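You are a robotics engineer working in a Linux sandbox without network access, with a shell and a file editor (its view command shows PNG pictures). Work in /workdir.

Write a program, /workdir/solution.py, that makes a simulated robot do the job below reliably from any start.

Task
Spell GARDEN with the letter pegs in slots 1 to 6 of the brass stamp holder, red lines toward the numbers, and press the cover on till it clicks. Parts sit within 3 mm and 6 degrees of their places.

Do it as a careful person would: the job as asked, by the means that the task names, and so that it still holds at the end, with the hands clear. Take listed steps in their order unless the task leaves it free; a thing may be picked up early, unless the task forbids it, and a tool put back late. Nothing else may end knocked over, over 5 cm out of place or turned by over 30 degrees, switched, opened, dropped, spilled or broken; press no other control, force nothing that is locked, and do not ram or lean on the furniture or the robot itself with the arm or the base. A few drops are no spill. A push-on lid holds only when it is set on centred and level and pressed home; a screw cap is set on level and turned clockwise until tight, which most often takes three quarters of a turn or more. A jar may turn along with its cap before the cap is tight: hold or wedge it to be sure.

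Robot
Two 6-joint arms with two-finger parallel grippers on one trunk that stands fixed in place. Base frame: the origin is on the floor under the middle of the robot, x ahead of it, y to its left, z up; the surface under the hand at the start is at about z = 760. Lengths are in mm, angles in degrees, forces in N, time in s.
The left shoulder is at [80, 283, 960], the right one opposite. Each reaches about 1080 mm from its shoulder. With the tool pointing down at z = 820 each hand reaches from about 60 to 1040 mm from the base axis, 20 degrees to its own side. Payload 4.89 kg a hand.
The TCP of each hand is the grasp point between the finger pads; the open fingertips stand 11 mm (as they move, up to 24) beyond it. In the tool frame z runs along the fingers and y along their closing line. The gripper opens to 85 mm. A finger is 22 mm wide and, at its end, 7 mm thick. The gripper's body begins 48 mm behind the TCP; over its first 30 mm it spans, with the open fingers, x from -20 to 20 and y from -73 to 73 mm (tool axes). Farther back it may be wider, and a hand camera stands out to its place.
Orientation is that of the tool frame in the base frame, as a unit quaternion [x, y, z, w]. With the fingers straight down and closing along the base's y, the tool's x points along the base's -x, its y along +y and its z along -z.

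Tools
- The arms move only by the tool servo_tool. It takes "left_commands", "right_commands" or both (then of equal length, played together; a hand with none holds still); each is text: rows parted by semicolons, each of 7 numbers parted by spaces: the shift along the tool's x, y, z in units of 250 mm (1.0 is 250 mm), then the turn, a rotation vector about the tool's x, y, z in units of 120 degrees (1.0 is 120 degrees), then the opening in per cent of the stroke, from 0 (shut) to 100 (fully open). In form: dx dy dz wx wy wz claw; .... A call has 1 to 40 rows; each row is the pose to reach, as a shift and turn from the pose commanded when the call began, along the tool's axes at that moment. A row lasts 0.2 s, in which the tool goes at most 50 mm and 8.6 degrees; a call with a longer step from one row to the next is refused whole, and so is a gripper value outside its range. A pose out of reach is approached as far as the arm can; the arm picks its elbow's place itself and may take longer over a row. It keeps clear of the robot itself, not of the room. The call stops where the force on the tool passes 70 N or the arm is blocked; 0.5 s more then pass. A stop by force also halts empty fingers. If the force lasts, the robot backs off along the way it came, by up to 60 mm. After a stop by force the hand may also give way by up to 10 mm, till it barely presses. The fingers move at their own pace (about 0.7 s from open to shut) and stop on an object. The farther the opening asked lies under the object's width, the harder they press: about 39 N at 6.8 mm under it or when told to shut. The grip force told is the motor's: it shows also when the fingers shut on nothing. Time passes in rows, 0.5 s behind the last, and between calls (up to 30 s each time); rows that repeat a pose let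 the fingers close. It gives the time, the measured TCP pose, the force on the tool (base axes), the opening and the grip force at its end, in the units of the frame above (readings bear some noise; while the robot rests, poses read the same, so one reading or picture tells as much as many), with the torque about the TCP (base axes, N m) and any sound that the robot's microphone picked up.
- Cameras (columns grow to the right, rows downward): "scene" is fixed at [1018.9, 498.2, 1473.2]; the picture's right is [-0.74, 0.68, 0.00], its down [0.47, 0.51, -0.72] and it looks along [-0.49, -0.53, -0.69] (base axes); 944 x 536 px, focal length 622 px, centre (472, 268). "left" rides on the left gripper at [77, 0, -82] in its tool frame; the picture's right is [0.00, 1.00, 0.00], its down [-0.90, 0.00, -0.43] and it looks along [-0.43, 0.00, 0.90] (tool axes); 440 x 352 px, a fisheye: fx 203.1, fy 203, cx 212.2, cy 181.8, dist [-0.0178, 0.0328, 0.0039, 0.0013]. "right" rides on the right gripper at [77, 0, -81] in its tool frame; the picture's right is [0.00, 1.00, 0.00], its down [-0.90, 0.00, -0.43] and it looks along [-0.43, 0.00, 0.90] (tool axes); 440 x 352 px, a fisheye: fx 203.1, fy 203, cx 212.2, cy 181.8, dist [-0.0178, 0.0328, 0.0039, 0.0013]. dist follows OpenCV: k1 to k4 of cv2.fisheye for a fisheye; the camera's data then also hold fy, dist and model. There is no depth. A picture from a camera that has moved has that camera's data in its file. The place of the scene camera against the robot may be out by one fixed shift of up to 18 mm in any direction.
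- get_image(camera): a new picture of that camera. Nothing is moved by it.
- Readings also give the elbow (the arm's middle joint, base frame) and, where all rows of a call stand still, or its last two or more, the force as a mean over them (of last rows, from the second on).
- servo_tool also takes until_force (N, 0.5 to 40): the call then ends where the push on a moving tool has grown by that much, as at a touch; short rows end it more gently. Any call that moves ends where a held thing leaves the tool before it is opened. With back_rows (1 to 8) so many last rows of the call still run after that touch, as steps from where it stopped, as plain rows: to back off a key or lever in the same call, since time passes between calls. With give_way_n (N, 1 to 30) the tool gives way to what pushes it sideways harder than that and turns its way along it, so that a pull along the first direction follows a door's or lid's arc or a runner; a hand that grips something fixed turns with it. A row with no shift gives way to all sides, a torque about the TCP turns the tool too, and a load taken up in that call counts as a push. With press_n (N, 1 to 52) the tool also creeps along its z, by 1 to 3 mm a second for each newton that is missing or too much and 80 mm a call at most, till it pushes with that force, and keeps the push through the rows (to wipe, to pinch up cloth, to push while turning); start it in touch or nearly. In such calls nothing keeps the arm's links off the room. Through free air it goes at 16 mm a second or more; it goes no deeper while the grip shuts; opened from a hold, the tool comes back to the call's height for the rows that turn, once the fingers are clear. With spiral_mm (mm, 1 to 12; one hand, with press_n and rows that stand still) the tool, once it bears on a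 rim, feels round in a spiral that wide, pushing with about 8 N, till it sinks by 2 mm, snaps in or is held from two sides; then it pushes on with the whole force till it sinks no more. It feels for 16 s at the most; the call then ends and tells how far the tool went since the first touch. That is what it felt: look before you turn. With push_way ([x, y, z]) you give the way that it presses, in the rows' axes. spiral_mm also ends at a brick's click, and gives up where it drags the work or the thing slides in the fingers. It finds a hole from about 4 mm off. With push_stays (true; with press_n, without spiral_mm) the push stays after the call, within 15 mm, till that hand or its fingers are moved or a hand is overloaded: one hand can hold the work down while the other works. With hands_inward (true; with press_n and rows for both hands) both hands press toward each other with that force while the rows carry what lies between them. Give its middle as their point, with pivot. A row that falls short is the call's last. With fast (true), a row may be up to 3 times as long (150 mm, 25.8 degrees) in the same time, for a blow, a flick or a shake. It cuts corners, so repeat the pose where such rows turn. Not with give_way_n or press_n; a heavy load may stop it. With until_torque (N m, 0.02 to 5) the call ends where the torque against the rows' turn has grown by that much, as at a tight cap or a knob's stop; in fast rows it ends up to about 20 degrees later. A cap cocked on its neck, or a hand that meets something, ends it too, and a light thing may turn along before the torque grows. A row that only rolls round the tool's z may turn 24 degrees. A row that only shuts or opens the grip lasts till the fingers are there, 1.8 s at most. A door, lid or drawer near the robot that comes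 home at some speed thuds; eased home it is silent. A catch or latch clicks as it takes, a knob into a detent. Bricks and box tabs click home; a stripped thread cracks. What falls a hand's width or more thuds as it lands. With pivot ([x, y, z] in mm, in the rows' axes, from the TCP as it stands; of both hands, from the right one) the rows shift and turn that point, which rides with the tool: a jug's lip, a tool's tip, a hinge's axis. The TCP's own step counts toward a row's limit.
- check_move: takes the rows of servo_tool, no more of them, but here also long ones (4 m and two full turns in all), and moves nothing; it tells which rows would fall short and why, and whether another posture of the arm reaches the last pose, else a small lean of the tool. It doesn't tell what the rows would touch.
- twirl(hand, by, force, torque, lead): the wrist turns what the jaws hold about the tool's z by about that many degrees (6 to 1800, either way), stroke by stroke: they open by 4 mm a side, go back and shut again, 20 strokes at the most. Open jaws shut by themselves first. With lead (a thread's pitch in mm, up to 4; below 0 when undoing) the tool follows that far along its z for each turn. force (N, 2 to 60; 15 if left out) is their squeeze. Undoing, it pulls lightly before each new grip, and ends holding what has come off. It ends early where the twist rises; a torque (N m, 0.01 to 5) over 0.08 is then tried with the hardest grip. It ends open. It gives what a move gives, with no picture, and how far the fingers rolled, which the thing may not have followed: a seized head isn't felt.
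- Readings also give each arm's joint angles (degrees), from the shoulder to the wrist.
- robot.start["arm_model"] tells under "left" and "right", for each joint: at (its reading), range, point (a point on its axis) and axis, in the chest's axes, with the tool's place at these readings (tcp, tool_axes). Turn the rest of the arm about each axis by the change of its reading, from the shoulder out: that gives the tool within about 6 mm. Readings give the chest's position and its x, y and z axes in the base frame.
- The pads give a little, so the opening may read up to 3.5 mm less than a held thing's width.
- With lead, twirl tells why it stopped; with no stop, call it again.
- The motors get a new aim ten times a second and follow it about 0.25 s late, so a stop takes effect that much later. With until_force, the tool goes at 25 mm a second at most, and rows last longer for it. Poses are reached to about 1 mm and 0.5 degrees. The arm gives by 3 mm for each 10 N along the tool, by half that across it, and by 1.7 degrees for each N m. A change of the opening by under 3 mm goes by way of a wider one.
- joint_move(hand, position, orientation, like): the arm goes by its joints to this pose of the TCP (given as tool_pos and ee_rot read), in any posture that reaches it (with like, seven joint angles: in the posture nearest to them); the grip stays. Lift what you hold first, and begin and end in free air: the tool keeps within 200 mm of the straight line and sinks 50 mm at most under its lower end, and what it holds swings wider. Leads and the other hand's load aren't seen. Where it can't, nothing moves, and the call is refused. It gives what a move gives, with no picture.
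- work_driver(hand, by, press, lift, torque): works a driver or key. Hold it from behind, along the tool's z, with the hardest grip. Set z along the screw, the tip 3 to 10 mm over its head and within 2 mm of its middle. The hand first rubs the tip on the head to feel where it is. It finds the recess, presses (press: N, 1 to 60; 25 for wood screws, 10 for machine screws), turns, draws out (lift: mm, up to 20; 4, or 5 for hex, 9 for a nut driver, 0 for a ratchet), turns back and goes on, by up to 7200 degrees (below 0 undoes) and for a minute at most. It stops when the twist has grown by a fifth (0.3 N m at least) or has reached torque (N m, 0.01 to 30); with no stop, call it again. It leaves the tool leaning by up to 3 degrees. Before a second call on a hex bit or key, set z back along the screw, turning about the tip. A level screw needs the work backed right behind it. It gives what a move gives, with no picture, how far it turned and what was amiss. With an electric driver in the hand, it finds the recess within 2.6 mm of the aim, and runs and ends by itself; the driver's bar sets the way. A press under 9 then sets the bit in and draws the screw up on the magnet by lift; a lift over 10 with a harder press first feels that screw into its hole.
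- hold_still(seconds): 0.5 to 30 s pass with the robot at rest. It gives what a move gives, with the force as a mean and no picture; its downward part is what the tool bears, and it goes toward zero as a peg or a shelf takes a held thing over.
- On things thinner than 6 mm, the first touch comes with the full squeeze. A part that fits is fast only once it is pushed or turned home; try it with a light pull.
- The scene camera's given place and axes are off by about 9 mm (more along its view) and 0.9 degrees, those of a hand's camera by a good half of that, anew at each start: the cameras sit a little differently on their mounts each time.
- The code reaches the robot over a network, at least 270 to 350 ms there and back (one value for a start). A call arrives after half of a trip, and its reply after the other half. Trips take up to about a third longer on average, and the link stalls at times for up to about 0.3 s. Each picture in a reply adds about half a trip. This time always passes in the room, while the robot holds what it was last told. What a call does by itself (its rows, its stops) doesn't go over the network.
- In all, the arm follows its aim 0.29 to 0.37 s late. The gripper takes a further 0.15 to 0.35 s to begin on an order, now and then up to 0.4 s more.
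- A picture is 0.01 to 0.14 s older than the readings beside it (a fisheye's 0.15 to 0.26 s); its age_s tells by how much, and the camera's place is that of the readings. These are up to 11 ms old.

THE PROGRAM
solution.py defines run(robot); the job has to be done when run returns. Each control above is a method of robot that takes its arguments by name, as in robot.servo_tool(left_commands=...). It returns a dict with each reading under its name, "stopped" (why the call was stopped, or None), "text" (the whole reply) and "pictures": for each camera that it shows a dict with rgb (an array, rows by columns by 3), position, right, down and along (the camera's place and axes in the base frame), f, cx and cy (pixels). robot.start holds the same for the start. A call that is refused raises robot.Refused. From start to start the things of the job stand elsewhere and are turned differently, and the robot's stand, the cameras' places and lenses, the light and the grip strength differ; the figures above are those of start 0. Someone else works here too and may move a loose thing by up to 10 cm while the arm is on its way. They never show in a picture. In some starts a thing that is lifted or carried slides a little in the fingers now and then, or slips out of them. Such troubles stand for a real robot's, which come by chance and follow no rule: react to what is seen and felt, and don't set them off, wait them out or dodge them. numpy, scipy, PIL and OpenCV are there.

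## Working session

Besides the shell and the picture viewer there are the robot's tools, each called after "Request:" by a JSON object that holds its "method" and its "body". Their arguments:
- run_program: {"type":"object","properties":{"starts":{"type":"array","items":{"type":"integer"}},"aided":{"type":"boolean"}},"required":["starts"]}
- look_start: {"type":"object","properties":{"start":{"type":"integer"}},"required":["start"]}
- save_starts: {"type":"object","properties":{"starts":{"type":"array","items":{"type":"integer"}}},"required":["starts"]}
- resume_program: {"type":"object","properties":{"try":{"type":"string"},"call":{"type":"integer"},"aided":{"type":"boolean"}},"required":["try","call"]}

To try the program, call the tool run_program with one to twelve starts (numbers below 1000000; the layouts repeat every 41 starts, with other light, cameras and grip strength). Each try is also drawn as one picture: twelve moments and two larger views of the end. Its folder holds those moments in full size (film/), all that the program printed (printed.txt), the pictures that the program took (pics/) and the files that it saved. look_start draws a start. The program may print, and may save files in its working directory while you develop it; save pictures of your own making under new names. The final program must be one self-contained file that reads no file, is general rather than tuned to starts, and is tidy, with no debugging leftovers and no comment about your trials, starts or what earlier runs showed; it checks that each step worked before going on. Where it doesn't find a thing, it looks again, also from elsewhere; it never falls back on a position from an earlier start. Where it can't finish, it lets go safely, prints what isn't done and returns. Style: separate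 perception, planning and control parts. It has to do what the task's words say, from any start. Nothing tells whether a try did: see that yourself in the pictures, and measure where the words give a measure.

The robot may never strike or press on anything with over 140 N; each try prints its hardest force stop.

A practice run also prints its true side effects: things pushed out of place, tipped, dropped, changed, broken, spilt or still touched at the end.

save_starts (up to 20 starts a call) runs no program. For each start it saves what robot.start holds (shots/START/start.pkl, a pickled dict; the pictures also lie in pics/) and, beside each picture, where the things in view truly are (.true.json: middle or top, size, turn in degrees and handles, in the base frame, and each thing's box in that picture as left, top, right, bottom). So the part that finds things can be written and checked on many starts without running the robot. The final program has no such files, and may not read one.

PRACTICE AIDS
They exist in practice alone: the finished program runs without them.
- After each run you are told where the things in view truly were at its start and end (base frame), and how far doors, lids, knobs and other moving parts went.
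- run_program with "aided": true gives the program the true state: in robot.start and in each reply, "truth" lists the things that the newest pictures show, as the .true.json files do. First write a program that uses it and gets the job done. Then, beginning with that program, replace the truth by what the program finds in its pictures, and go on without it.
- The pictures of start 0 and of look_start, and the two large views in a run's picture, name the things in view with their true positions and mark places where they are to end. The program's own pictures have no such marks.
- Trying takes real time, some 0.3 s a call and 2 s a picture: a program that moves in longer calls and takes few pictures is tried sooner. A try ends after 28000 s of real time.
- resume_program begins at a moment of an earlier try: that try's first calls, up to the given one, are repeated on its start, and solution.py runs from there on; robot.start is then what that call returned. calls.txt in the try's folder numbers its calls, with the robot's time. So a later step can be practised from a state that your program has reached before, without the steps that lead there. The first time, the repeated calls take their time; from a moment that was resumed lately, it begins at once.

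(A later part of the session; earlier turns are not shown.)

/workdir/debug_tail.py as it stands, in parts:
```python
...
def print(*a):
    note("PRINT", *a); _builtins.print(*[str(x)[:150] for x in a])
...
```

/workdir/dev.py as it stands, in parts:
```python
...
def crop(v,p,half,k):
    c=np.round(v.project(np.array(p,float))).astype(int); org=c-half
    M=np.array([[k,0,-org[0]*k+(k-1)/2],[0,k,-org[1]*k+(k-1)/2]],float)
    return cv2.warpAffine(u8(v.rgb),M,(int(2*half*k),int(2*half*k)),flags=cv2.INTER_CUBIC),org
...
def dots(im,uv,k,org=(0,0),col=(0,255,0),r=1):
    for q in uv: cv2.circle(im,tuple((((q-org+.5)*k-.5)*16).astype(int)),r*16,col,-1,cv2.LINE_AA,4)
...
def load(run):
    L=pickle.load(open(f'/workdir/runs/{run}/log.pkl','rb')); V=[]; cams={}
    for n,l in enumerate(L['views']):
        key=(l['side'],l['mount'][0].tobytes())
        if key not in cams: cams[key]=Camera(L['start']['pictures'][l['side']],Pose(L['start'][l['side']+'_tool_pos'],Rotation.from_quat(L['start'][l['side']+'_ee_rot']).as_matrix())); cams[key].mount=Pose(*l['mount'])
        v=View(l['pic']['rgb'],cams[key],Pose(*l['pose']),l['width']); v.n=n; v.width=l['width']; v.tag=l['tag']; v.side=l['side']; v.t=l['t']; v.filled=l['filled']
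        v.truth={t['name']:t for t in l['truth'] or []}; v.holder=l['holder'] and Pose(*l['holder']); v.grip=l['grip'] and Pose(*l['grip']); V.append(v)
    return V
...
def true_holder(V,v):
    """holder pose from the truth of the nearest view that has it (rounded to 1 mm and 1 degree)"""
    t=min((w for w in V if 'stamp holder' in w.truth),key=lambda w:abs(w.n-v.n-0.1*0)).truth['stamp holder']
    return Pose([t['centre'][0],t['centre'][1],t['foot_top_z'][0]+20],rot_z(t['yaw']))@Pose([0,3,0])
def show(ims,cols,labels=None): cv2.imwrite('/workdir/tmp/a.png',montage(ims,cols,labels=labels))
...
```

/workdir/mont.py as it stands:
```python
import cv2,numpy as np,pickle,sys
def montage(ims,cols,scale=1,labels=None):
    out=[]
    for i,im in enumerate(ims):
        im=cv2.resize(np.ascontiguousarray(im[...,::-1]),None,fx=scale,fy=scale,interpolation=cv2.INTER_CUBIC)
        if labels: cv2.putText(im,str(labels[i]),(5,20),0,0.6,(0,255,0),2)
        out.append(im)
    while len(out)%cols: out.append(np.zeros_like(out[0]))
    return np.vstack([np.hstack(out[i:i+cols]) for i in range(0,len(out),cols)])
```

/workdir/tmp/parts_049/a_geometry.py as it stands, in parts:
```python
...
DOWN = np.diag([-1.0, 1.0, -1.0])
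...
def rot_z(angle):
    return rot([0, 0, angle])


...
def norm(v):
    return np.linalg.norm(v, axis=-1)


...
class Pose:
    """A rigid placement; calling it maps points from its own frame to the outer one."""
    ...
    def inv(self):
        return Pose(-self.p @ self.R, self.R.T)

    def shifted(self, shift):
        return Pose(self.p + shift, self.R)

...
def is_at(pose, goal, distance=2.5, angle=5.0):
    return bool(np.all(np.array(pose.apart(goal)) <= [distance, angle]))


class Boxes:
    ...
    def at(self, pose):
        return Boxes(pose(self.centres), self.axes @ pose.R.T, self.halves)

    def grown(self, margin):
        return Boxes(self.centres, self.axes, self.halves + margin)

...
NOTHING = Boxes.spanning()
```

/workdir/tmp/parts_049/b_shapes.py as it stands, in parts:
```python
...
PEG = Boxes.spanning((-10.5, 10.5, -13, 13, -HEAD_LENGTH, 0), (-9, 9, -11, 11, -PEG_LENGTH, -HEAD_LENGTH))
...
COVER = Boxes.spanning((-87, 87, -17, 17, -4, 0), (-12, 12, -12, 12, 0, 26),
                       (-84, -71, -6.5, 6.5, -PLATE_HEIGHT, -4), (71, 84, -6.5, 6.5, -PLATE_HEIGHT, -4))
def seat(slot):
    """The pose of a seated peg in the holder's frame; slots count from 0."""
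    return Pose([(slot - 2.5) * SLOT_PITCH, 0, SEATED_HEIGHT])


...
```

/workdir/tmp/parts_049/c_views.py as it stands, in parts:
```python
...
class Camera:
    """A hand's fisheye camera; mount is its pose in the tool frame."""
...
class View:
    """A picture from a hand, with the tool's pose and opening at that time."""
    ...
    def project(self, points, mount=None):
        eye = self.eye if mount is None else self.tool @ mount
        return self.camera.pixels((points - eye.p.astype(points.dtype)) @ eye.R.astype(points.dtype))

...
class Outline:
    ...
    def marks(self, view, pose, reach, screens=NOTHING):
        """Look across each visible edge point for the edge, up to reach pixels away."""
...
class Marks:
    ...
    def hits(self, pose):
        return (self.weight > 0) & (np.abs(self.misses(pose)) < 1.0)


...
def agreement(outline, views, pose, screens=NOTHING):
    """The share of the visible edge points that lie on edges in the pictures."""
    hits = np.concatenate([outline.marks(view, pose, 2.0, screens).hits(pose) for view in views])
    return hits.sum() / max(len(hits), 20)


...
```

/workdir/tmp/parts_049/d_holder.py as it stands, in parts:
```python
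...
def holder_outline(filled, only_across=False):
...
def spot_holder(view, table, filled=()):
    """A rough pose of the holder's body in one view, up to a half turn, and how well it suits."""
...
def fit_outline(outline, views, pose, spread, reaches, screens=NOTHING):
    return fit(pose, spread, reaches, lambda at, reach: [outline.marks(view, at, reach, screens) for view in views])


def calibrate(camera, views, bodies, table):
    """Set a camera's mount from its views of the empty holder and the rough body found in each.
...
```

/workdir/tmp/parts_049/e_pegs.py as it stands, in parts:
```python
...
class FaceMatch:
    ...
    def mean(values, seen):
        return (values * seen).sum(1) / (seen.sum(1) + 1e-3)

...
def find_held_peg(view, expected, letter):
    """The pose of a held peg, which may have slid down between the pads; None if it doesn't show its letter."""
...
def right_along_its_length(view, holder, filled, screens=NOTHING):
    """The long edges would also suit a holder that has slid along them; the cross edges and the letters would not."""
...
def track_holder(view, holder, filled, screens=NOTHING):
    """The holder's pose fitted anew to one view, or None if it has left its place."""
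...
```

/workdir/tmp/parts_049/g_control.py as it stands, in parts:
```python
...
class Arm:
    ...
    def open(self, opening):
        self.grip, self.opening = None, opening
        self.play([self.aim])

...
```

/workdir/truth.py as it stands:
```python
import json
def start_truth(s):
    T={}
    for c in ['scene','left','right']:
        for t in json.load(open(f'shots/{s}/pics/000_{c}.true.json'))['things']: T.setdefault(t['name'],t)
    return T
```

```bash
cd /workdir; cat parts/e_pegs.py
```

```text
# ======================================================================================
# Perception: the pegs
# ======================================================================================

@dataclass(eq=False)
class Peg:
    """A peg as last seen; letter is None while its face is unread."""
    pose: Pose
    letter: str | None
    likeness: float = 0.0
    evidence: float = 0.0
    examined: bool = False

    @property
    def middle(self):
        return self.pose(PEG_MIDDLE)

    @property
    def solid(self):
        return PEG.at(self.pose)

    @property
    def upright(self):
        return self.pose.R[2, 2] > 0.985


FACE_STEP = 0.75
FACE_X, FACE_Y = FACE_STEP * np.arange(-11, 12), FACE_STEP * np.arange(-15, 16)
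FACE_POINTS = grid(FACE_X, FACE_Y, [0])


@lru_cache(maxsize=None)
def print_on(letter):
    """How much the print darkens a peg's face, on a grid four times as fine as FACE_POINTS."""
    if letter is None:
        return np.mean([print_on(each) for each in GLYPHS], 0)
    x, y = np.meshgrid(np.linspace(FACE_X[0], FACE_X[-1], 4 * len(FACE_X) - 3),
                       np.linspace(FACE_Y[0], FACE_Y[-1], 4 * len(FACE_Y) - 3), indexing="ij")
    points, away = np.dstack([x, y - GLYPH_MIDDLE]), np.inf
    for stroke in GLYPHS[letter]:
        for a, b in itertools.pairwise(np.array(stroke, float)):
            share = np.clip((points - a) @ (b - a) / norm(b - a) ** 2, 0, 1)
            away = np.minimum(away, norm(points - a - share[..., None] * (b - a)))
    ink = ramp(np.maximum(away - GLYPH_STROKE / 2, np.abs(points[..., 1]) - GLYPH_HEIGHT / 2), 0.1, -0.1)
    line = ramp(np.maximum(np.abs(x) - 7.1, np.abs(y - RED_LINE[1]) - 0.8), 0.1, -0.1)
    return np.float32(ink + 0.75 * line)


def expected_face(letter, blur_x, blur_y):
    fine = cv2.GaussianBlur(print_on(letter), (0, 0), sigmaX=4 * blur_y / FACE_STEP, sigmaY=4 * blur_x / FACE_STEP)
    return -fine[::4, ::4].ravel()


def standard(values):
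    return unit(values - values.mean(-1, keepdims=True))


class FaceMatch:
    """Compares the face of a peg in one view with the print of a letter, shading aside."""

    def __init__(self, view, pose, screens=NOTHING):
        self.view = view
        seen = view.shows(pose(FACE_POINTS), screens)
        facing = unit(view.eye.p - pose.p) @ pose.R[:, 2]
        self.usable = facing > 0.3 and seen.mean() > 0.8
        if self.usable:
            self.seen = seen
            pixels_per_mm = norm(view.project(pose(np.eye(3)[:2])) - view.project(pose.p))
            self.blur, self.sharpness = 0.9 / pixels_per_mm, np.sqrt(pixels_per_mm.prod())
            x, y, _ = FACE_POINTS[seen].T
            self.shading = np.linalg.qr(np.c_[np.ones(len(x)), x, y, x * y])[0]

    def detail(self, values):
        return unit(values - self.shading @ (values @ self.shading))

    def observed(self, pose):
        """The print on the face: its brightness as a share of what it would be without the strokes."""
        face = sample(self.view.rgb, self.view.project(pose(FACE_POINTS)))[:, 1].reshape(len(FACE_X), -1) + 5
        blank = cv2.morphologyEx(face, cv2.MORPH_CLOSE, cv2.getStructuringElement(cv2.MORPH_ELLIPSE, (9, 15)))
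        return self.detail((face / blank).ravel()[self.seen])

    def likeness(self, pose):
        """The best correlation with each letter, within a small shift."""
        seen = np.array([self.observed(pose @ Pose(shift)) for shift in 0.3 * grid(range(-3, 4), range(-3, 4), [0])])
        return np.array([(seen @ self.expected(letter)).max() for letter in GLYPHS])

    def expected(self, letter):
        return self.detail(expected_face(letter, *self.blur)[self.seen])

    def term(self, letter):
        expected = self.expected(letter)
        return lambda pose: 25 * self.sharpness * (self.observed(pose) - expected)


def face_matches(views, pose, screens=NOTHING):
    return [match for match in (FaceMatch(view, pose, screens) for view in views) if match.usable]


def read_letter(views, pose, screens=NOTHING):
    """The letter on a peg's face and its likeness, or None where the views leave it in doubt."""
    matches = face_matches(views, pose, screens)
    if not matches:
        return None, 0.0
    likeness = np.average([match.likeness(pose) for match in matches], 0, [match.sharpness ** 4 for match in matches])
    second, best = np.sort(likeness)[-2:]
    sure = best > 0.85 and 1 - second > 1.25 * (1 - best) and max(match.sharpness for match in matches) > 0.55
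    return list(GLYPHS)[likeness.argmax()] if sure else None, best


PEG_EDGES = [edge for edge in box_edges(PEG[:1]) + box_edges(PEG[1:]) if np.abs(edge[0][:2]).max() > 12
             or min(edge[0][2], edge[1][2]) < -HEAD_LENGTH]
PEG_OUTLINE = Outline(PEG_EDGES, 4.0, lambda inner, outer: norm(inner - outer) / 1.5, solid=PEG)


def fit_peg(views, pose, letter, spread, reaches=(3, 2, 2), screens=NOTHING):
    def measure(at, reach):
        faces = [match.term(letter) for match in face_matches(views, at, screens)]
        return faces + [PEG_OUTLINE.marks(view, at, reach, screens) for view in views]
    return fit(pose, spread, reaches, measure)


EDGE_PROBES = np.array([[a + share * (b - a) for share in (0.2, 0.5, 0.8)] for a, b, _, _ in PEG_EDGES])
WOOD_PROBES = np.vstack([grid((-w, w), (-7, 7), z) for w, z in ((10.5, (-4, -14)), (9, (-23, -31)))]
                        + [grid((-5.5, 5.5), (-w, w), z) for w, z in ((13, (-4, -14)), (11, (-23, -31)))])
FOOT_PROBES = grid((-6, 0, 6), (-8, 0, 8), [-PEG_LENGTH])
RIM_PROBES = np.vstack([grid((-9, 9), (-7, 0, 7), [1 - PEG_LENGTH]), grid((-5, 0, 5), (-11, 11), [1 - PEG_LENGTH])])
LINE_PROBES = RED_LINE + grid((-4, 0, 4), [0], [0])
PRINT_CHOICE = np.flatnonzero((np.abs(FACE_POINTS[:, :2] / FACE_STEP % 3) < 0.5).all(1))
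PRINT_LOOK = standard(expected_face(None, 1.3, 1.3)[PRINT_CHOICE])


def peg_evidence(view, R, p):
    """How well a view bears out each of many peg poses: above zero for, below zero against."""
    R, p = np.float32(R), np.float32(p)
    eye = np.einsum("ni,nij->nj", np.float32(view.eye.p) - p, R)
    solid = PEG.grown(-0.4)

    def probe(points):
        pixels = view.project(np.float32(points) @ R.transpose(0, 2, 1) + p[:, None])
        cues = sample(view.cues, pixels)
        return pixels, cues, (cues[..., 3] > 0.9) & ~solid.hide(eye[:, None], points)

    def mean(values, seen):
        return (values * seen).sum(1) / (seen.sum(1) + 1e-3)

    pixels, _, seen = probe(EDGE_PROBES.reshape(-1, 3))
    pixels, seen = pixels.reshape(len(p), -1, 3, 2), seen.reshape(len(p), -1, 3)
    along = pixels[:, :, 2] - pixels[:, :, 0]
    slopes = (sample(view.slopes, pixels) * seen[..., None]).sum(2) / (seen.sum(2)[..., None] + 1e-3)
    steep = norm(slopes[..., 0::2] * unit(along)[..., 1:] - slopes[..., 1::2] * unit(along)[..., :1])
    edges = mean(steep / (steep + 0.05) - 0.4, seen.sum(2) * norm(along))
    _, cues, seen = probe(WOOD_PROBES)
    wood = mean(cues[..., 0] - 1, seen)
    _, cues, seen = probe(RIM_PROBES)
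    rim = mean(cues[..., 1] - 0.1, seen) * (R[:, 2, 2] < 0.9)
    facing = unit(eye - PEG_MIDDLE)[:, 2]
    _, cues, seen = probe(FOOT_PROBES)
    foot = mean(cues[..., 1] - 0.6, seen) * ramp(-facing, 0.1, 0.45)
    _, cues, seen = probe(FACE_POINTS[PRINT_CHOICE])
    face = (standard(cues[..., 2]) @ PRINT_LOOK - 0.5) * ramp(seen.mean(1), 0.7, 0.9)
    _, cues, seen = probe(LINE_PROBES)
    face = (face + 0.3 * mean(cues[..., 1] - 0.2, seen)) * ramp(facing, 0.15, 0.5)
    return 3 * edges + 2 * wood + 0.5 * rim + 1.5 * foot + 2 * face


def evidence_for(views, pose):
    return np.mean([max(peg_evidence(view, pose.R[None], pose.p[None])[0], -0.5) for view in views])


def patches(view, mask, table, least_area, most_area):
    """The patches of a mask that cover so many square mm of a peg, each as (grain, view, middle pixel)."""
    _, _, stats, middles = cv2.connectedComponentsWithStats(np.uint8(mask & (view.open_field > 0.9)))
    spots = []
    for area, pixel in zip(stats[1:, cv2.CC_STAT_AREA], middles[1:]):
        grain = view.grain(view.meet(pixel, table + 25))
        if area >= 4 and least_area < area * grain ** 2 < most_area and grain < 1.8:
            spots.append((grain, view, pixel))
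    return spots


def red_spots(view, table):
    """What may be the red line or the red foot of a peg."""
    return patches(view, (view.cues[..., 1] > 0.35) & (view.rgb[..., 0] - view.rgb[..., 2] > 20), table, 6, 700)


def ink_spots(view, table):
    """What may be the letter on a peg: it still shows where glare has bleached the red line."""
    blank = cv2.morphologyEx(view.rgb, cv2.MORPH_CLOSE, cv2.getStructuringElement(cv2.MORPH_ELLIPSE, (9, 9)))
    wooden = (tint(blank, WARMTH) > 0.06) | (blank[..., 0] > 245)
    return patches(view, wooden & (view.rgb[..., 0] < 0.8 * blank[..., 0]), table, 45, 230)


def turns(leans, rolls, yaws):
    return Rotation.from_euler("ZYZ", grid(yaws, leans, rolls), degrees=True).as_matrix()


STANDING = turns([0], [0], range(0, 360, 12))
FALLEN = np.concatenate([turns([25, 55, 87], range(0, 360, 90), range(0, 360, 15)),
                         turns([180], [0], range(0, 180, 15))])


def guesses(view, pixel, levels, attitudes):
    """Poses of a peg resting on one of these levels that put its letter or one of its red parts at this pixel."""
    eye, ray = view.eye.p, view.ray(pixel)
    lowest = (attitudes[:, 2] @ PEG.corners.reshape(-1, 3).T).min(1)
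    rim = RED_FOOT + UP + attitudes[:, 2] * [9, 11, 0]
    facing, standing = -attitudes[..., 2] @ ray, attitudes[:, 2, 2] > 0.95
    R, p = [], []
    for anchor, shown in ((RED_LINE, facing > 0.1), ([0, GLYPH_MIDDLE, 0], standing), (RED_FOOT, facing < -0.1),
                          (rim, (np.abs(facing) < 0.6) & ~standing)):
        arm = np.einsum("nij,nj->ni", attitudes, np.broadcast_to(anchor, rim.shape))
        for level in levels:
            R.append(attitudes[shown])
            p.append((eye + ray * ((level - lowest + arm[:, 2] - eye[2]) / ray[2])[:, None] - arm)[shown])
    return np.concatenate(R), np.concatenate(p)


def search_peg(views, R, p, spread):
    """The pose best borne out near the guesses, by trying ever smaller random changes."""
    random, score = np.random.default_rng(0), np.zeros(0)
    kept_R, kept_p = R[:0], p[:0]
    for keep, scale in ((12, 1.0), (8, 0.7), (4, 0.5), (2, 0.3), (1, 0.0)):
        score = np.r_[score, np.mean([np.maximum(peg_evidence(view, R, p), -0.5) for view in views], 0)]
        best = np.argsort(-score)[:keep]
        kept_R, kept_p, score = np.r_[kept_R, R][best], np.r_[kept_p, p][best], score[best]
        if score[0] < -0.25:
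            break
        parent = np.arange(200) % len(best)
        step = random.normal(size=(200, 6)) * spread * scale
        R = Rotation.from_rotvec(step[:, 3:], degrees=True).as_matrix() @ kept_R[parent]
        p = kept_p[parent] + (kept_R[parent] - R) @ PEG_MIDDLE + step[:, :3]
    return Pose(kept_p[0], kept_R[0]), score[0]


def refine_peg(views, pose, screens=NOTHING, height_doubt=2.0):
    """Fit a peg closely and read it."""
    if pose.R[2, 2] > 0.985:
        pose, spread = Pose(pose.p, rot_z(pose.yaw)), [3, 3, height_doubt, 0, 0, 6]
    else:
        spread = [3, 3, 3, 5, 5, 5]
    pose = fit_peg(views, pose, None, spread, screens=screens)
    options = [Pose(pose.p, pose.R @ rot_z(turn)) for turn in (0, 180)]
    pose = max(options, key=lambda option: read_letter(views, option, screens)[1])
    pose = fit_peg(views, pose, read_letter(views, pose, screens)[0], spread, (2, 2), screens)
    return Peg(pose, *read_letter(views, pose, screens), evidence_for(views, pose))


def find_pegs(views, table, wanted, holder, filled):
    """The loose pegs in these views, among the places that wanted(point) accepts."""
    red, ink = (sorted((spot for view in views for spot in find(view, table)), key=lambda spot: spot[0])
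                for find in (red_spots, ink_spots))
    seated = sum((RED_STRIPE.at(holder @ seat(slot)) for slot in filled), NOTHING)
    pegs = []
    for spots, attitudes, spread in ((red + ink, STANDING, np.array([1.5, 1.5, 0.7, 0, 0, 5])),
                                     (red, FALLEN, np.array([2, 2, 1, 4, 4, 7]))):
        for _, view, pixel in spots:
            point, sight = view.meet(pixel, table + 25), (view.eye.p, view.meet(pixel, table)[None])
            if not wanted(point) or sum((peg.solid for peg in pegs), seated).grown(3.0).hide(*sight)[0]:
                continue
            levels = [0, BOARD_HEIGHT] + [HOLDER_HEIGHT, PEG_LENGTH] * HOLDER.at(holder).grown(20).hide(*sight).sum()
            chosen = best_views(views, point, 3) or [view]
            pose, score = search_peg(chosen, *guesses(view, pixel, table + np.array(levels), attitudes), spread)
            if score > 0.3:
                peg = refine_peg(chosen, pose)
                believed = peg.likeness > 0.85 or attitudes is FALLEN and peg.evidence > 0.6
                believed &= peg.upright or not HOLDER.at(holder).grown(5.0).hold(peg.middle)
                taken = [other.middle for other in pegs] + [(holder @ seat(slot))(PEG_MIDDLE) for slot in filled]
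                if believed and all(norm(peg.middle - middle) > 18 for middle in taken):
                    pegs.append(peg)
    return pegs


def confirm_peg(view, peg, table, screens=NOTHING):
    """The peg fitted anew to one close view, or None if it is no longer there."""
    if peg.upright:
        standing = [peg.pose.at_height(level + PEG_LENGTH) for level in (table, table + BOARD_HEIGHT)]
        seen = max((refine_peg([view], pose, screens, 0.0) for pose in standing),
                   key=lambda option: option.likeness - norm(option.middle - peg.middle) / 300)
        seen = seen if seen.letter else refine_peg([view], peg.pose, screens)
        return seen if seen.letter and norm(seen.middle - peg.middle) < 10 else None
    pose = fit_peg([view], peg.pose, peg.letter, [1, 1, 1, 2, 2, 2], screens=screens)
    evidence = evidence_for([view], pose)
    return Peg(pose, peg.letter, peg.likeness, evidence, peg.examined) if evidence > 0.15 else None


def find_held_peg(view, expected, letter):
    """The pose of a held peg, which may have slid down between the pads; None if it doesn't show its letter."""
    for match in face_matches([view], expected):
        misfit = match.term(letter)
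        pose = min((expected @ Pose([0, 0, -slide]) for slide in range(-5, 11)), key=lambda at: norm(misfit(at)))
        pose = fit(pose, [0.15, 0.7, 2, 0, 0, 1], range(3), lambda *_: [misfit])
        if face_likeness([view], pose, letter) > 0.6:
            return pose
    return None


def face_likeness(views, pose, letter):
    """How like this letter the face is in the view that shows it best; zero if none shows it."""
    return max((match.likeness(pose)[list(GLYPHS).index(letter)] for match in face_matches(views, pose)), default=0.0)


def letters_seated(views, holder, filled):
    return {slot: face_likeness(views, holder @ seat(slot), WORD[slot]) for slot in filled}


def right_along_its_length(view, holder, filled, screens=NOTHING):
    """The long edges would also suit a holder that has slid along them; the cross edges and the letters would not."""
    edges = holder_outline(filled, only_across=True).marks(view, holder, 2.0, screens).hits(holder)
    reads = [(match.likeness(holder @ seat(slot)), list(GLYPHS).index(WORD[slot])) for slot in filled
             for match in face_matches([view], holder @ seat(slot), screens)]
    letters = [likeness[due] >= max(0.6, likeness.max()) for likeness, due in reads]
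    return (len(edges) < 5 or edges.mean() > 0.55) and (len(letters) < 2 or np.mean(letters) >= 0.5)


def track_holder(view, holder, filled, screens=NOTHING):
    """The holder's pose fitted anew to one view, or None if it has left its place."""
    outline = holder_outline(filled)

    def fitted(start, reaches):
        return fit_outline(outline, [view], start, [1.5, 1.5, 0, 0, 0, 0.3], reaches, screens)

    def misses(pose):
        hits = outline.marks(view, pose, 2.0, screens).hits(pose)
        return (np.sum(~hits) + 8) / (len(hits) + 8)

    pose = min((fitted(holder, reaches) for reaches in ((2, 2, 2), (5, 3, 2, 2))), key=misses)
    by_whole_slots = min(misses(fitted(pose @ Pose([SLOT_PITCH * count, 0, 0]), (2, 2))) for count in (-2, -1, 1, 2))
    suits = agreement(outline, [view], pose, screens) > 0.65 and misses(pose) < by_whole_slots + 0.05
    return pose if suits and right_along_its_length(view, pose, filled, screens) else None


def find_holder(view, table, filled):
    """The holder's pose, if this view shows it."""
    body, score = spot_holder(view, table, filled)
    outline, rated = holder_outline(filled), []
    body = fit_outline(HOLDER_BODY, [view], body, [6, 6, 2 if filled else 8, 0, 0, 3], (10, 6, 3, 2))
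    for pose in both_ways(body):
        pose = fit_outline(outline, [view], pose, [1, 1, 1, 0, 0, 1], (2, 2))
        share, letters = agreement(outline, [view], pose), letters_seated([view], pose, filled)
        rated.append((share + sum(letters.values()) / len(WORD), share, pose))
    _, share, pose = max(rated, key=lambda entry: entry[0])
    found = score > 0.25 and share > 0.6 and right_along_its_length(view, pose, filled)
    return pose.at_height(table + HOLDER_HEIGHT) if found else None
```

```bash
cd /workdir; cat > tmp/pl.py <<'E'
"""views from the saved pictures of a run without log"""
from dev import *
def pictures(run,side):
    out={}
    for f in sorted(glob.glob(f'/workdir/runs/{run}/pics/*_{side}.png')):
        d=json.load(open(f[:-3]+'json')); d['rgb']=cv2.imread(f)[...,::-1].copy(); out[int(f.split('/')[-1][:3])]=d
    return out
def eye(d): return Pose(d['position'],Rotation.from_matrix(np.array([d['right'],d['down'],d['along']]).T).as_matrix())
def views(run,side):
    P=pictures(run,side); mount=Pose([77,0,-82],Rotation.from_matrix(np.array([[0,1,0],[-.904,0,-.4275],[-.4275,0,.904]]).T).as_matrix())
    cam=Camera(P[0],eye(P[0])@mount.inv())
    return cam,lambda n,w=85:View(P[n]['rgb'],cam,eye(P[n])@mount.inv(),w),list(P)
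E
cat > tmp/q4.py <<'E'
from pl import *
cam,V,ns=views('049_start1038','left')
vs=[V(n) for n in (6,9,11,14,16,19,23)]
bodies=[spot_holder(v,760)[0] for v in vs]; print([b.p for b in bodies])
holder,share=calibrate(cam,vs,bodies,760); print(holder.p,holder.yaw,share)
ims=[]
for n in (78,81,88,95,102):
    v=V(n,26)
    for turn in (0,180):
        exp=v.tool@Pose([0,0,0],DOWN@rot_z(turn+0)).shifted([0,0,0])
        exp=Pose(v.tool.p+[0,0,-13],rot_z(holder.yaw))
    peg=find_held_peg(v,exp,'G'); scr=PEG.at(peg).grown(1.0)
    outline=holder_outline(())
    fitted=lambda start,reaches:fit_outline(outline,[v],start,[1.5,1.5,0,0,0,.3],reaches,scr)
    def misses(pose):
        h=outline.marks(v,pose,2.0,scr).hits(pose); return (np.sum(~h)+8)/(len(h)+8)
    pose=min((fitted(holder,r) for r in ((2,2,2),(5,3,2,2))),key=misses)
    ws=[misses(fitted(pose@Pose([22*c,0,0]),(2,2))) for c in (-2,-1,1,2)]
    e=holder_outline((),True).marks(v,pose,2.0,scr).hits(pose)
    print(n,pose.p,'agree %.2f'%agreement(outline,[v],pose,scr),'miss %.2f'%misses(pose),np.array(ws),'across',len(e),e.mean(),track_holder(v,holder,(),scr) is not None)
    m=outline.marks(v,pose,2.0,scr); im,org=crop(v,pose(seat(1).p*[1,1,0]),90,4); uv=v.project(pose(m.points)); h=m.hits(pose)
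    dots(im,uv[h],4,org,(0,255,0),2); dots(im,uv[~h],4,org,(255,0,0),2); ims.append(im)
show(ims[:2],2)
E
PYTHONPATH=.:tmp:$PYTHONPATH python tmp/q4.py
```

```text
[array([623.41,  66.94, 780.  ]), array([619.37,  71.18, 780.  ]), array([621.79,  64.75, 780.  ]), array([624.23,  67.02, 780.  ]), array([624.62,  66.43, 780.  ]), array([617.92,  75.36, 780.  ]), array([629.98,  69.39, 780.  ])]
[626.51  74.55 779.74] -27.81634289000965 0.8282828282828283
78 [625.83  74.72 779.74] agree 0.95 miss 0.13 [0.53 0.47 0.4  0.44] across 44 0.8863636363636364 True
81 [626.39  74.38 779.74] agree 0.86 miss 0.21 [0.45 0.3  0.26 0.18] across 45 0.7555555555555555 True
88 [626.52  74.4  779.74] agree 0.91 miss 0.17 [0.43 0.26 0.24 0.13] across 45 0.8444444444444444 True
95 [626.49  74.31 779.74] agree 0.90 miss 0.18 [0.5  0.37 0.31 0.23] across 45 0.8222222222222222 True
102 [626.19  74.54 779.74] agree 0.91 miss 0.17 [0.43 0.27 0.2  0.13] across 45 0.8444444444444444 True
```

View /workdir/tmp/a.png

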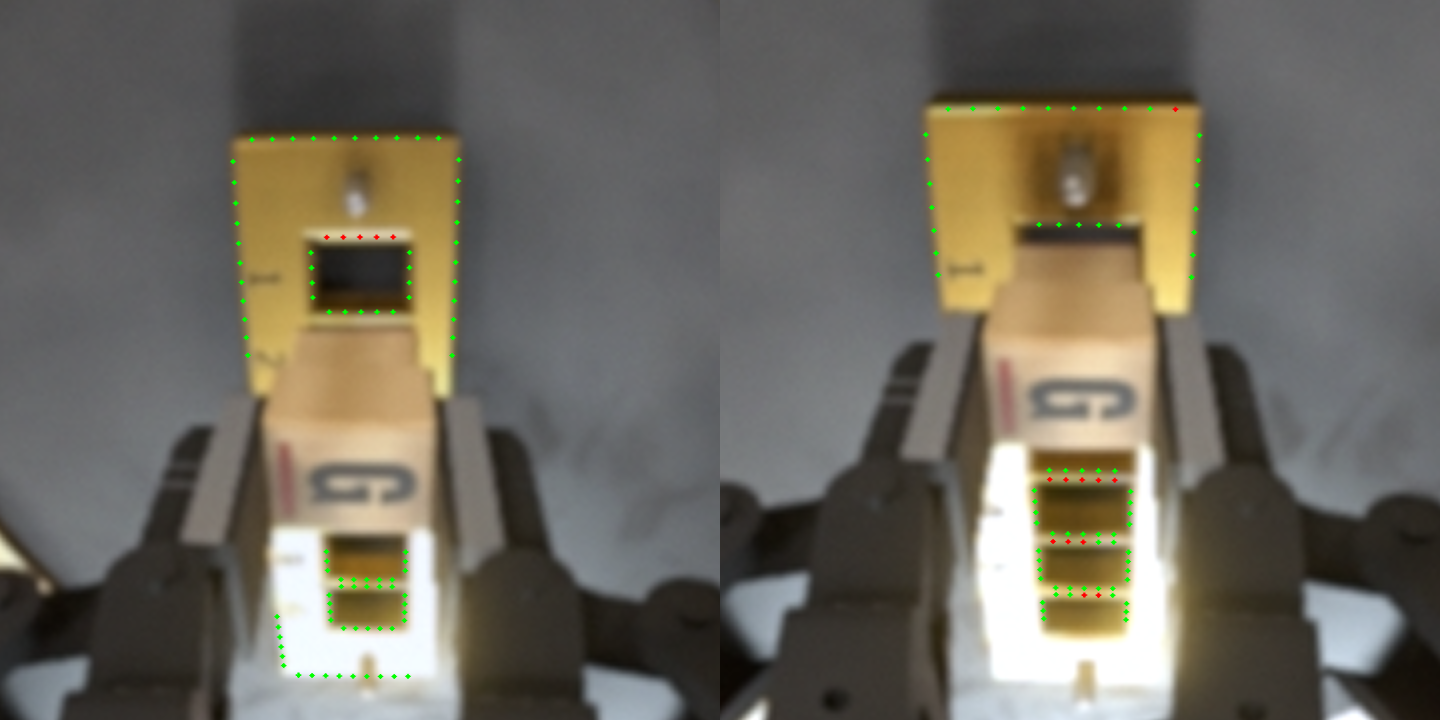

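```bash
cd /workdir; ls runs/*/log.pkl | wc -l; ls runs/*/log.pkl | sed 's/runs.//; s/_start.*//' | uniq -c | tr '\n' ' '; cat > tmp/q5.py <<'E'
from dev import *
rng=np.random.default_rng(0); rows=[]
runs=[r.split('/')[1] for r in sorted(glob.glob('runs/0[34]*/log.pkl')) if int(r[5:8]) in (30,31,32,33,47) ]
part=int(sys.argv[1])
for run in runs[part::2]:
    try: V=load(run)
    except Exception as e: print(run,e); continue
    for i,v in enumerate(V[:-1]):
        if not ('sight' in v.tag or 'check_seated' in v.tag or 'proofread' in v.tag): continue
        if 'stamp holder' not in v.truth: continue
        h=V[i+1].holder; t=true_holder(V,v)
        if h is None or not is_at(h,t,3,2): continue
        filled=V[i+1].filled if 'check_seated' in v.tag else v.filled
        scr=NOTHING
        if 'sight' in v.tag:
            g=V[i+1].grip or v.grip
            if 'check_seated' in V[i+1].tag or V[i+1].grip is None: g=v.grip
            scr=(COVER if len(filled)==6 else PEG).at(v.tool@g.inv()).grown(1.0)
        outline=holder_outline(filled)
        fitted=lambda start,reaches:fit_outline(outline,[v],start,[1.5,1.5,0,0,0,.3],reaches,scr)
        def hm(pose):
            k=outline.marks(v,pose,2.0,scr).hits(pose); return k.sum(),(~k).sum()
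        for shift in (0,rng.choice([-22,22]),rng.choice([-44,44]),rng.choice([-66,66,-88,88])):
            start=h@Pose([shift+rng.normal()*.7,rng.normal()*.7,0])
            cands=[fitted(start,r) for r in ((2,2,2),(5,3,2,2))]; cs=[hm(c) for c in cands]
            k=int(np.argmin([(m+8)/(a+m+8) for a,m in cs])); pose=cands[k]
            alts=[hm(fitted(pose@Pose([22*c,0,0]),(2,2))) for c in (-2,-1,1,2)]
            rows.append((run,v.n,len(filled),shift,cs[k],alts,bool(right_along_its_length(v,pose,filled,scr)),cs,[norm(c.p-h.p) for c in cands]))
pickle.dump(rows,open(f'tmp/q5_{part}.pkl','wb')); print(len(rows))
E
export PYTHONPATH=.:tmp:$PYTHONPATH; (OMP_NUM_THREADS=1 timeout 560 python tmp/q5.py 0 & sleep 3; OMP_NUM_THREADS=1 timeout 560 python tmp/q5.py 1; wait)
```

```text
121
      1 005       4 006       2 007       1 008       3 013       2 014       2 015       2 016       8 017      12 019       2 020       2 021       2 022      12 023       1 024       1 025       1 026       1 027       1 028       1 029      12 030      12 031      12 032       1 033       2 037       1 039       1 040       1 041       1 042       1 043       1 044       1 045       1 046      12 047       1 048 1936
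2000
```

```bash
cd /workdir; cat > tmp/q6.py <<'E'
import pickle,numpy as np,collections
R=pickle.load(open('tmp/q5_0.pkl','rb'))+pickle.load(open('tmp/q5_1.pkl','rb'))
ms=lambda c:(c[1]+8)/(c[0]+c[1]+8)
base=lambda r:r[4][0]/max(sum(r[4]),20)>0.65 and r[6]
good=[r for r in R if r[3]==0]; bad=[r for r in R if r[3]]
print(len(good),len(bad),'base: good rejected',sum(not base(r) for r in good),'bad accepted',sum(base(r) for r in bad))
print([(r[0],r[1],r[2],r[4],r[6]) for r in good if not base(r)])
rules={'old':lambda r:min(map(ms,r[5]))-ms(r[4])}
for k in (0,1,1.5,2,3,4): rules['h-%gm'%k]=lambda r,k=k:(r[4][0]-k*r[4][1])-max(a-k*m for a,m in r[5])
for n,f in rules.items():
    g=np.sort([f(r) for r in good if base(r)]); b=np.sort([f(r) for r in bad if base(r)])[::-1]
    print(n,'good lowest',g[:10].round(2),'bad highest',b[:10].round(2))
f=rules['h-2m']
for r in sorted([r for r in bad if base(r)],key=f)[::-1][:8]: print('bad',r[:6],rules['old'](r).round(2))
for r in sorted([r for r in good if base(r)],key=f)[:8]: print('good',r[:6],rules['old'](r).round(2))
E
python tmp/q6.py | sed 's/np.int64//g'
```

```text
984 2952 base: good rejected 1 bad accepted 646
[('047_start141', 56, 5, ((28), (3)), False)]
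old good lowest [-0.01 -0.01  0.01  0.01  0.01  0.01  0.01  0.01  0.01  0.02] bad highest [0.19 0.16 0.14 0.13 0.12 0.1  0.1  0.06 0.05 0.05]
h-0m good lowest [-12  -9  -7  -7  -6  -6  -6  -4  -4  -3] bad highest [11 11 10 10 10  9  6  5  5  4]
h-1m good lowest [-6 -1 -1  1  3  4  4  8  8  8] bad highest [13 13 11 10  9  8  7  6  4  3]
h-1.5m good lowest [-4.5  1.5  2.   2.   3.   4.   5.   6.5  9.5  9.5] bad highest [14.5 13.5 11.  10.5  8.5  7.   7.   6.5  6.   4. ]
h-2m good lowest [-3 -2  3  4  5  5  6  6  7  9] bad highest [16 14 11 11  8  8  7  6  5  5]
h-3m good lowest [-12  -3   0   2   5   5   6   7   8   9] bad highest [17 15 12 12 11 10 10  9  8  7]
h-4m good lowest [-22 -12  -3  -3  -1   2   3   3   6   7] bad highest [20 17 16 15 15 13 12 11  9  8]
bad ('031_start112', 59, 5, (-88), ((24), (1)), [((7), (1)), ((14), (4)), ((10), (3)), ((0), (0))]) 0.19
bad ('032_start123', 286, 5, (-88), ((26), (1)), [((6), (3)), ((15), (3)), ((14), (2)), ((3), (0))]) 0.16
bad ('032_start127', 60, 6, (-88), ((24), (2)), [((15), (3)), ((18), (7)), ((17), (9)), ((18), (8))]) 0.13
bad ('031_start115', 65, 5, (-88), ((24), (3)), [((6), (3)), ((13), (3)), ((12), (3)), ((0), (0))]) 0.14
bad ('047_start135', 49, 4, (-66), ((17), (6)), [((17), (21)), ((22), (14)), ((4), (13)), ((13), (8))]) 0.05
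bad ('031_start114', 60, 5, (-88), ((22), (2)), [((5), (3)), ((12), (1)), ((10), (3)), ((0), (0))]) 0.12
bad ('032_start123', 287, 6, (-88), ((19), (1)), [((9), (4)), ((14), (2)), ((14), (8)), ((13), (8))]) 0.1
bad ('030_start102', 75, 5, (-88), ((22), (3)), [((5), (3)), ((12), (1)), ((11), (2)), ((0), (0))]) 0.1
good ('047_start144', 64, 5, 0, ((56), (2)), [((53), (20)), ((65), (5)), ((50), (19)), ((39), (20))]) 0.02
good ('031_start120', 47, 4, 0, ((40), (15)), [((15), (4)), ((22), (5)), ((38), (38)), ((36), (57))]) 0.01
good ('047_start139', 42, 0, 0, ((132), (17)), [((97), (20)), ((117), (26)), ((133), (19)), ((114), (23))]) 0.01
good ('030_start103', 66, 5, 0, ((58), (2)), [((56), (18)), ((64), (7)), ((49), (18)), ((41), (25))]) 0.04
good ('032_start131', 59, 5, 0, ((60), (0)), [((61), (14)), ((67), (6)), ((50), (17)), ((43), (22))]) 0.06
good ('047_start144', 65, 6, 0, ((66), (5)), [((49), (13)), ((65), (7)), ((52), (21)), ((40), (24))]) 0.02
good ('030_start105', 43, 2, 0, ((92), (23)), [((46), (13)), ((68), (14)), ((87), (50)), ((69), (57))]) -0.01
good ('032_start131', 60, 6, 0, ((69), (1)), [((55), (7)), ((67), (3)), ((53), (18)), ((44), (20))]) 0.03
```

```bash
cd /workdir; cat >> tmp/q6.py <<'E'
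print('----')
G=[r for r in good if base(r)]; B=[r for r in bad if base(r)]
def rep(n,ok): print(n,'good rejected',sum(not ok(r) for r in G),'bad accepted',sum(ok(r) for r in B),dict(collections.Counter(abs(int(r[3])) for r in B if ok(r))))
rep('old',lambda r:rules['old'](r)>-0.05)
for k in ('h-1m','h-1.5m','h-2m','h-3m'):
    for t in (-12,-8,-5,-3): rep(f'{k}>{t}',lambda r:rules[k](r)>t)
for t in (0,5): rep(f'each: old or h-2m>{t}',lambda r:all(ms(a)-ms(r[4])>-0.05 or (r[4][0]-2*r[4][1])-(a[0]-2*a[1])>t for a in r[5]))
for t in (0,3,6): rep(f'each: old or more hits {t}',lambda r:all(ms(a)-ms(r[4])>-0.05 or r[4][0]>a[0]+t for a in r[5]))
E
python tmp/q6.py | sed 's/np.int64//g' | sed -n '/----/,$p'
cat >> tmp/q4.py <<'E'
for n in (81,88,95,102):
    v=V(n,26); peg=find_held_peg(v,Pose(v.tool.p+[0,0,-13],rot_z(holder.yaw)),'G'); scr=PEG.at(peg).grown(1.0)
    def hm(p):
        h=outline.marks(v,p,2.0,scr).hits(p); return int(h.sum()),int((~h).sum())
    pose=fitted(holder,(2,2,2)); print(n,hm(pose),[hm(fitted(pose@Pose([22*c,0,0]),(2,2))) for c in (-2,-1,1,2)])
E
PYTHONPATH=.:tmp:$PYTHONPATH python tmp/q4.py | tail -4
```

```text
----
old good rejected 0 bad accepted 60 {22: 21, 88: 23, 44: 4, 66: 12}
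h-1m>-12 good rejected 0 bad accepted 34 {88: 22, 66: 9, 44: 1, 22: 2}
h-1m>-8 good rejected 0 bad accepted 31 {88: 21, 66: 8, 44: 1, 22: 1}
h-1m>-5 good rejected 1 bad accepted 28 {88: 20, 44: 1, 66: 6, 22: 1}
h-1m>-3 good rejected 1 bad accepted 22 {88: 16, 66: 6}
h-1.5m>-12 good rejected 0 bad accepted 35 {88: 23, 66: 10, 44: 1, 22: 1}
h-1.5m>-8 good rejected 0 bad accepted 32 {88: 22, 66: 8, 44: 1, 22: 1}
h-1.5m>-5 good rejected 0 bad accepted 28 {88: 20, 44: 1, 66: 7}
h-1.5m>-3 good rejected 1 bad accepted 24 {88: 17, 44: 1, 66: 6}
h-2m>-12 good rejected 0 bad accepted 35 {88: 23, 66: 10, 44: 1, 22: 1}
h-2m>-8 good rejected 0 bad accepted 31 {88: 22, 66: 8, 44: 1}
h-2m>-5 good rejected 0 bad accepted 29 {88: 21, 44: 1, 66: 7}
h-2m>-3 good rejected 1 bad accepted 27 {88: 20, 44: 1, 66: 6}
h-3m>-12 good rejected 1 bad accepted 34 {88: 23, 66: 10, 44: 1}
h-3m>-8 good rejected 1 bad accepted 31 {88: 21, 66: 9, 44: 1}
h-3m>-5 good rejected 1 bad accepted 28 {88: 20, 44: 1, 66: 7}
h-3m>-3 good rejected 2 bad accepted 27 {88: 20, 44: 1, 66: 6}
each: old or h-2m>0 good rejected 0 bad accepted 60 {22: 21, 88: 23, 44: 4, 66: 12}
each: old or h-2m>5 good rejected 0 bad accepted 60 {22: 21, 88: 23, 44: 4, 66: 12}
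each: old or more hits 0 good rejected 0 bad accepted 60 {22: 21, 88: 23, 44: 4, 66: 12}
each: old or more hits 3 good rejected 0 bad accepted 60 {22: 21, 88: 23, 44: 4, 66: 12}
each: old or more hits 6 good rejected 0 bad accepted 60 {22: 21, 88: 23, 44: 4, 66: 12}
81 (70, 11) [(68, 47), (73, 23), (56, 12), (51, 3)]
88 (74, 7) [(70, 44), (77, 19), (56, 10), (52, 0)]
95 (73, 8) [(61, 53), (66, 30), (51, 15), (46, 6)]
102 (74, 7) [(69, 44), (76, 20), (59, 7), (52, 0)]
```

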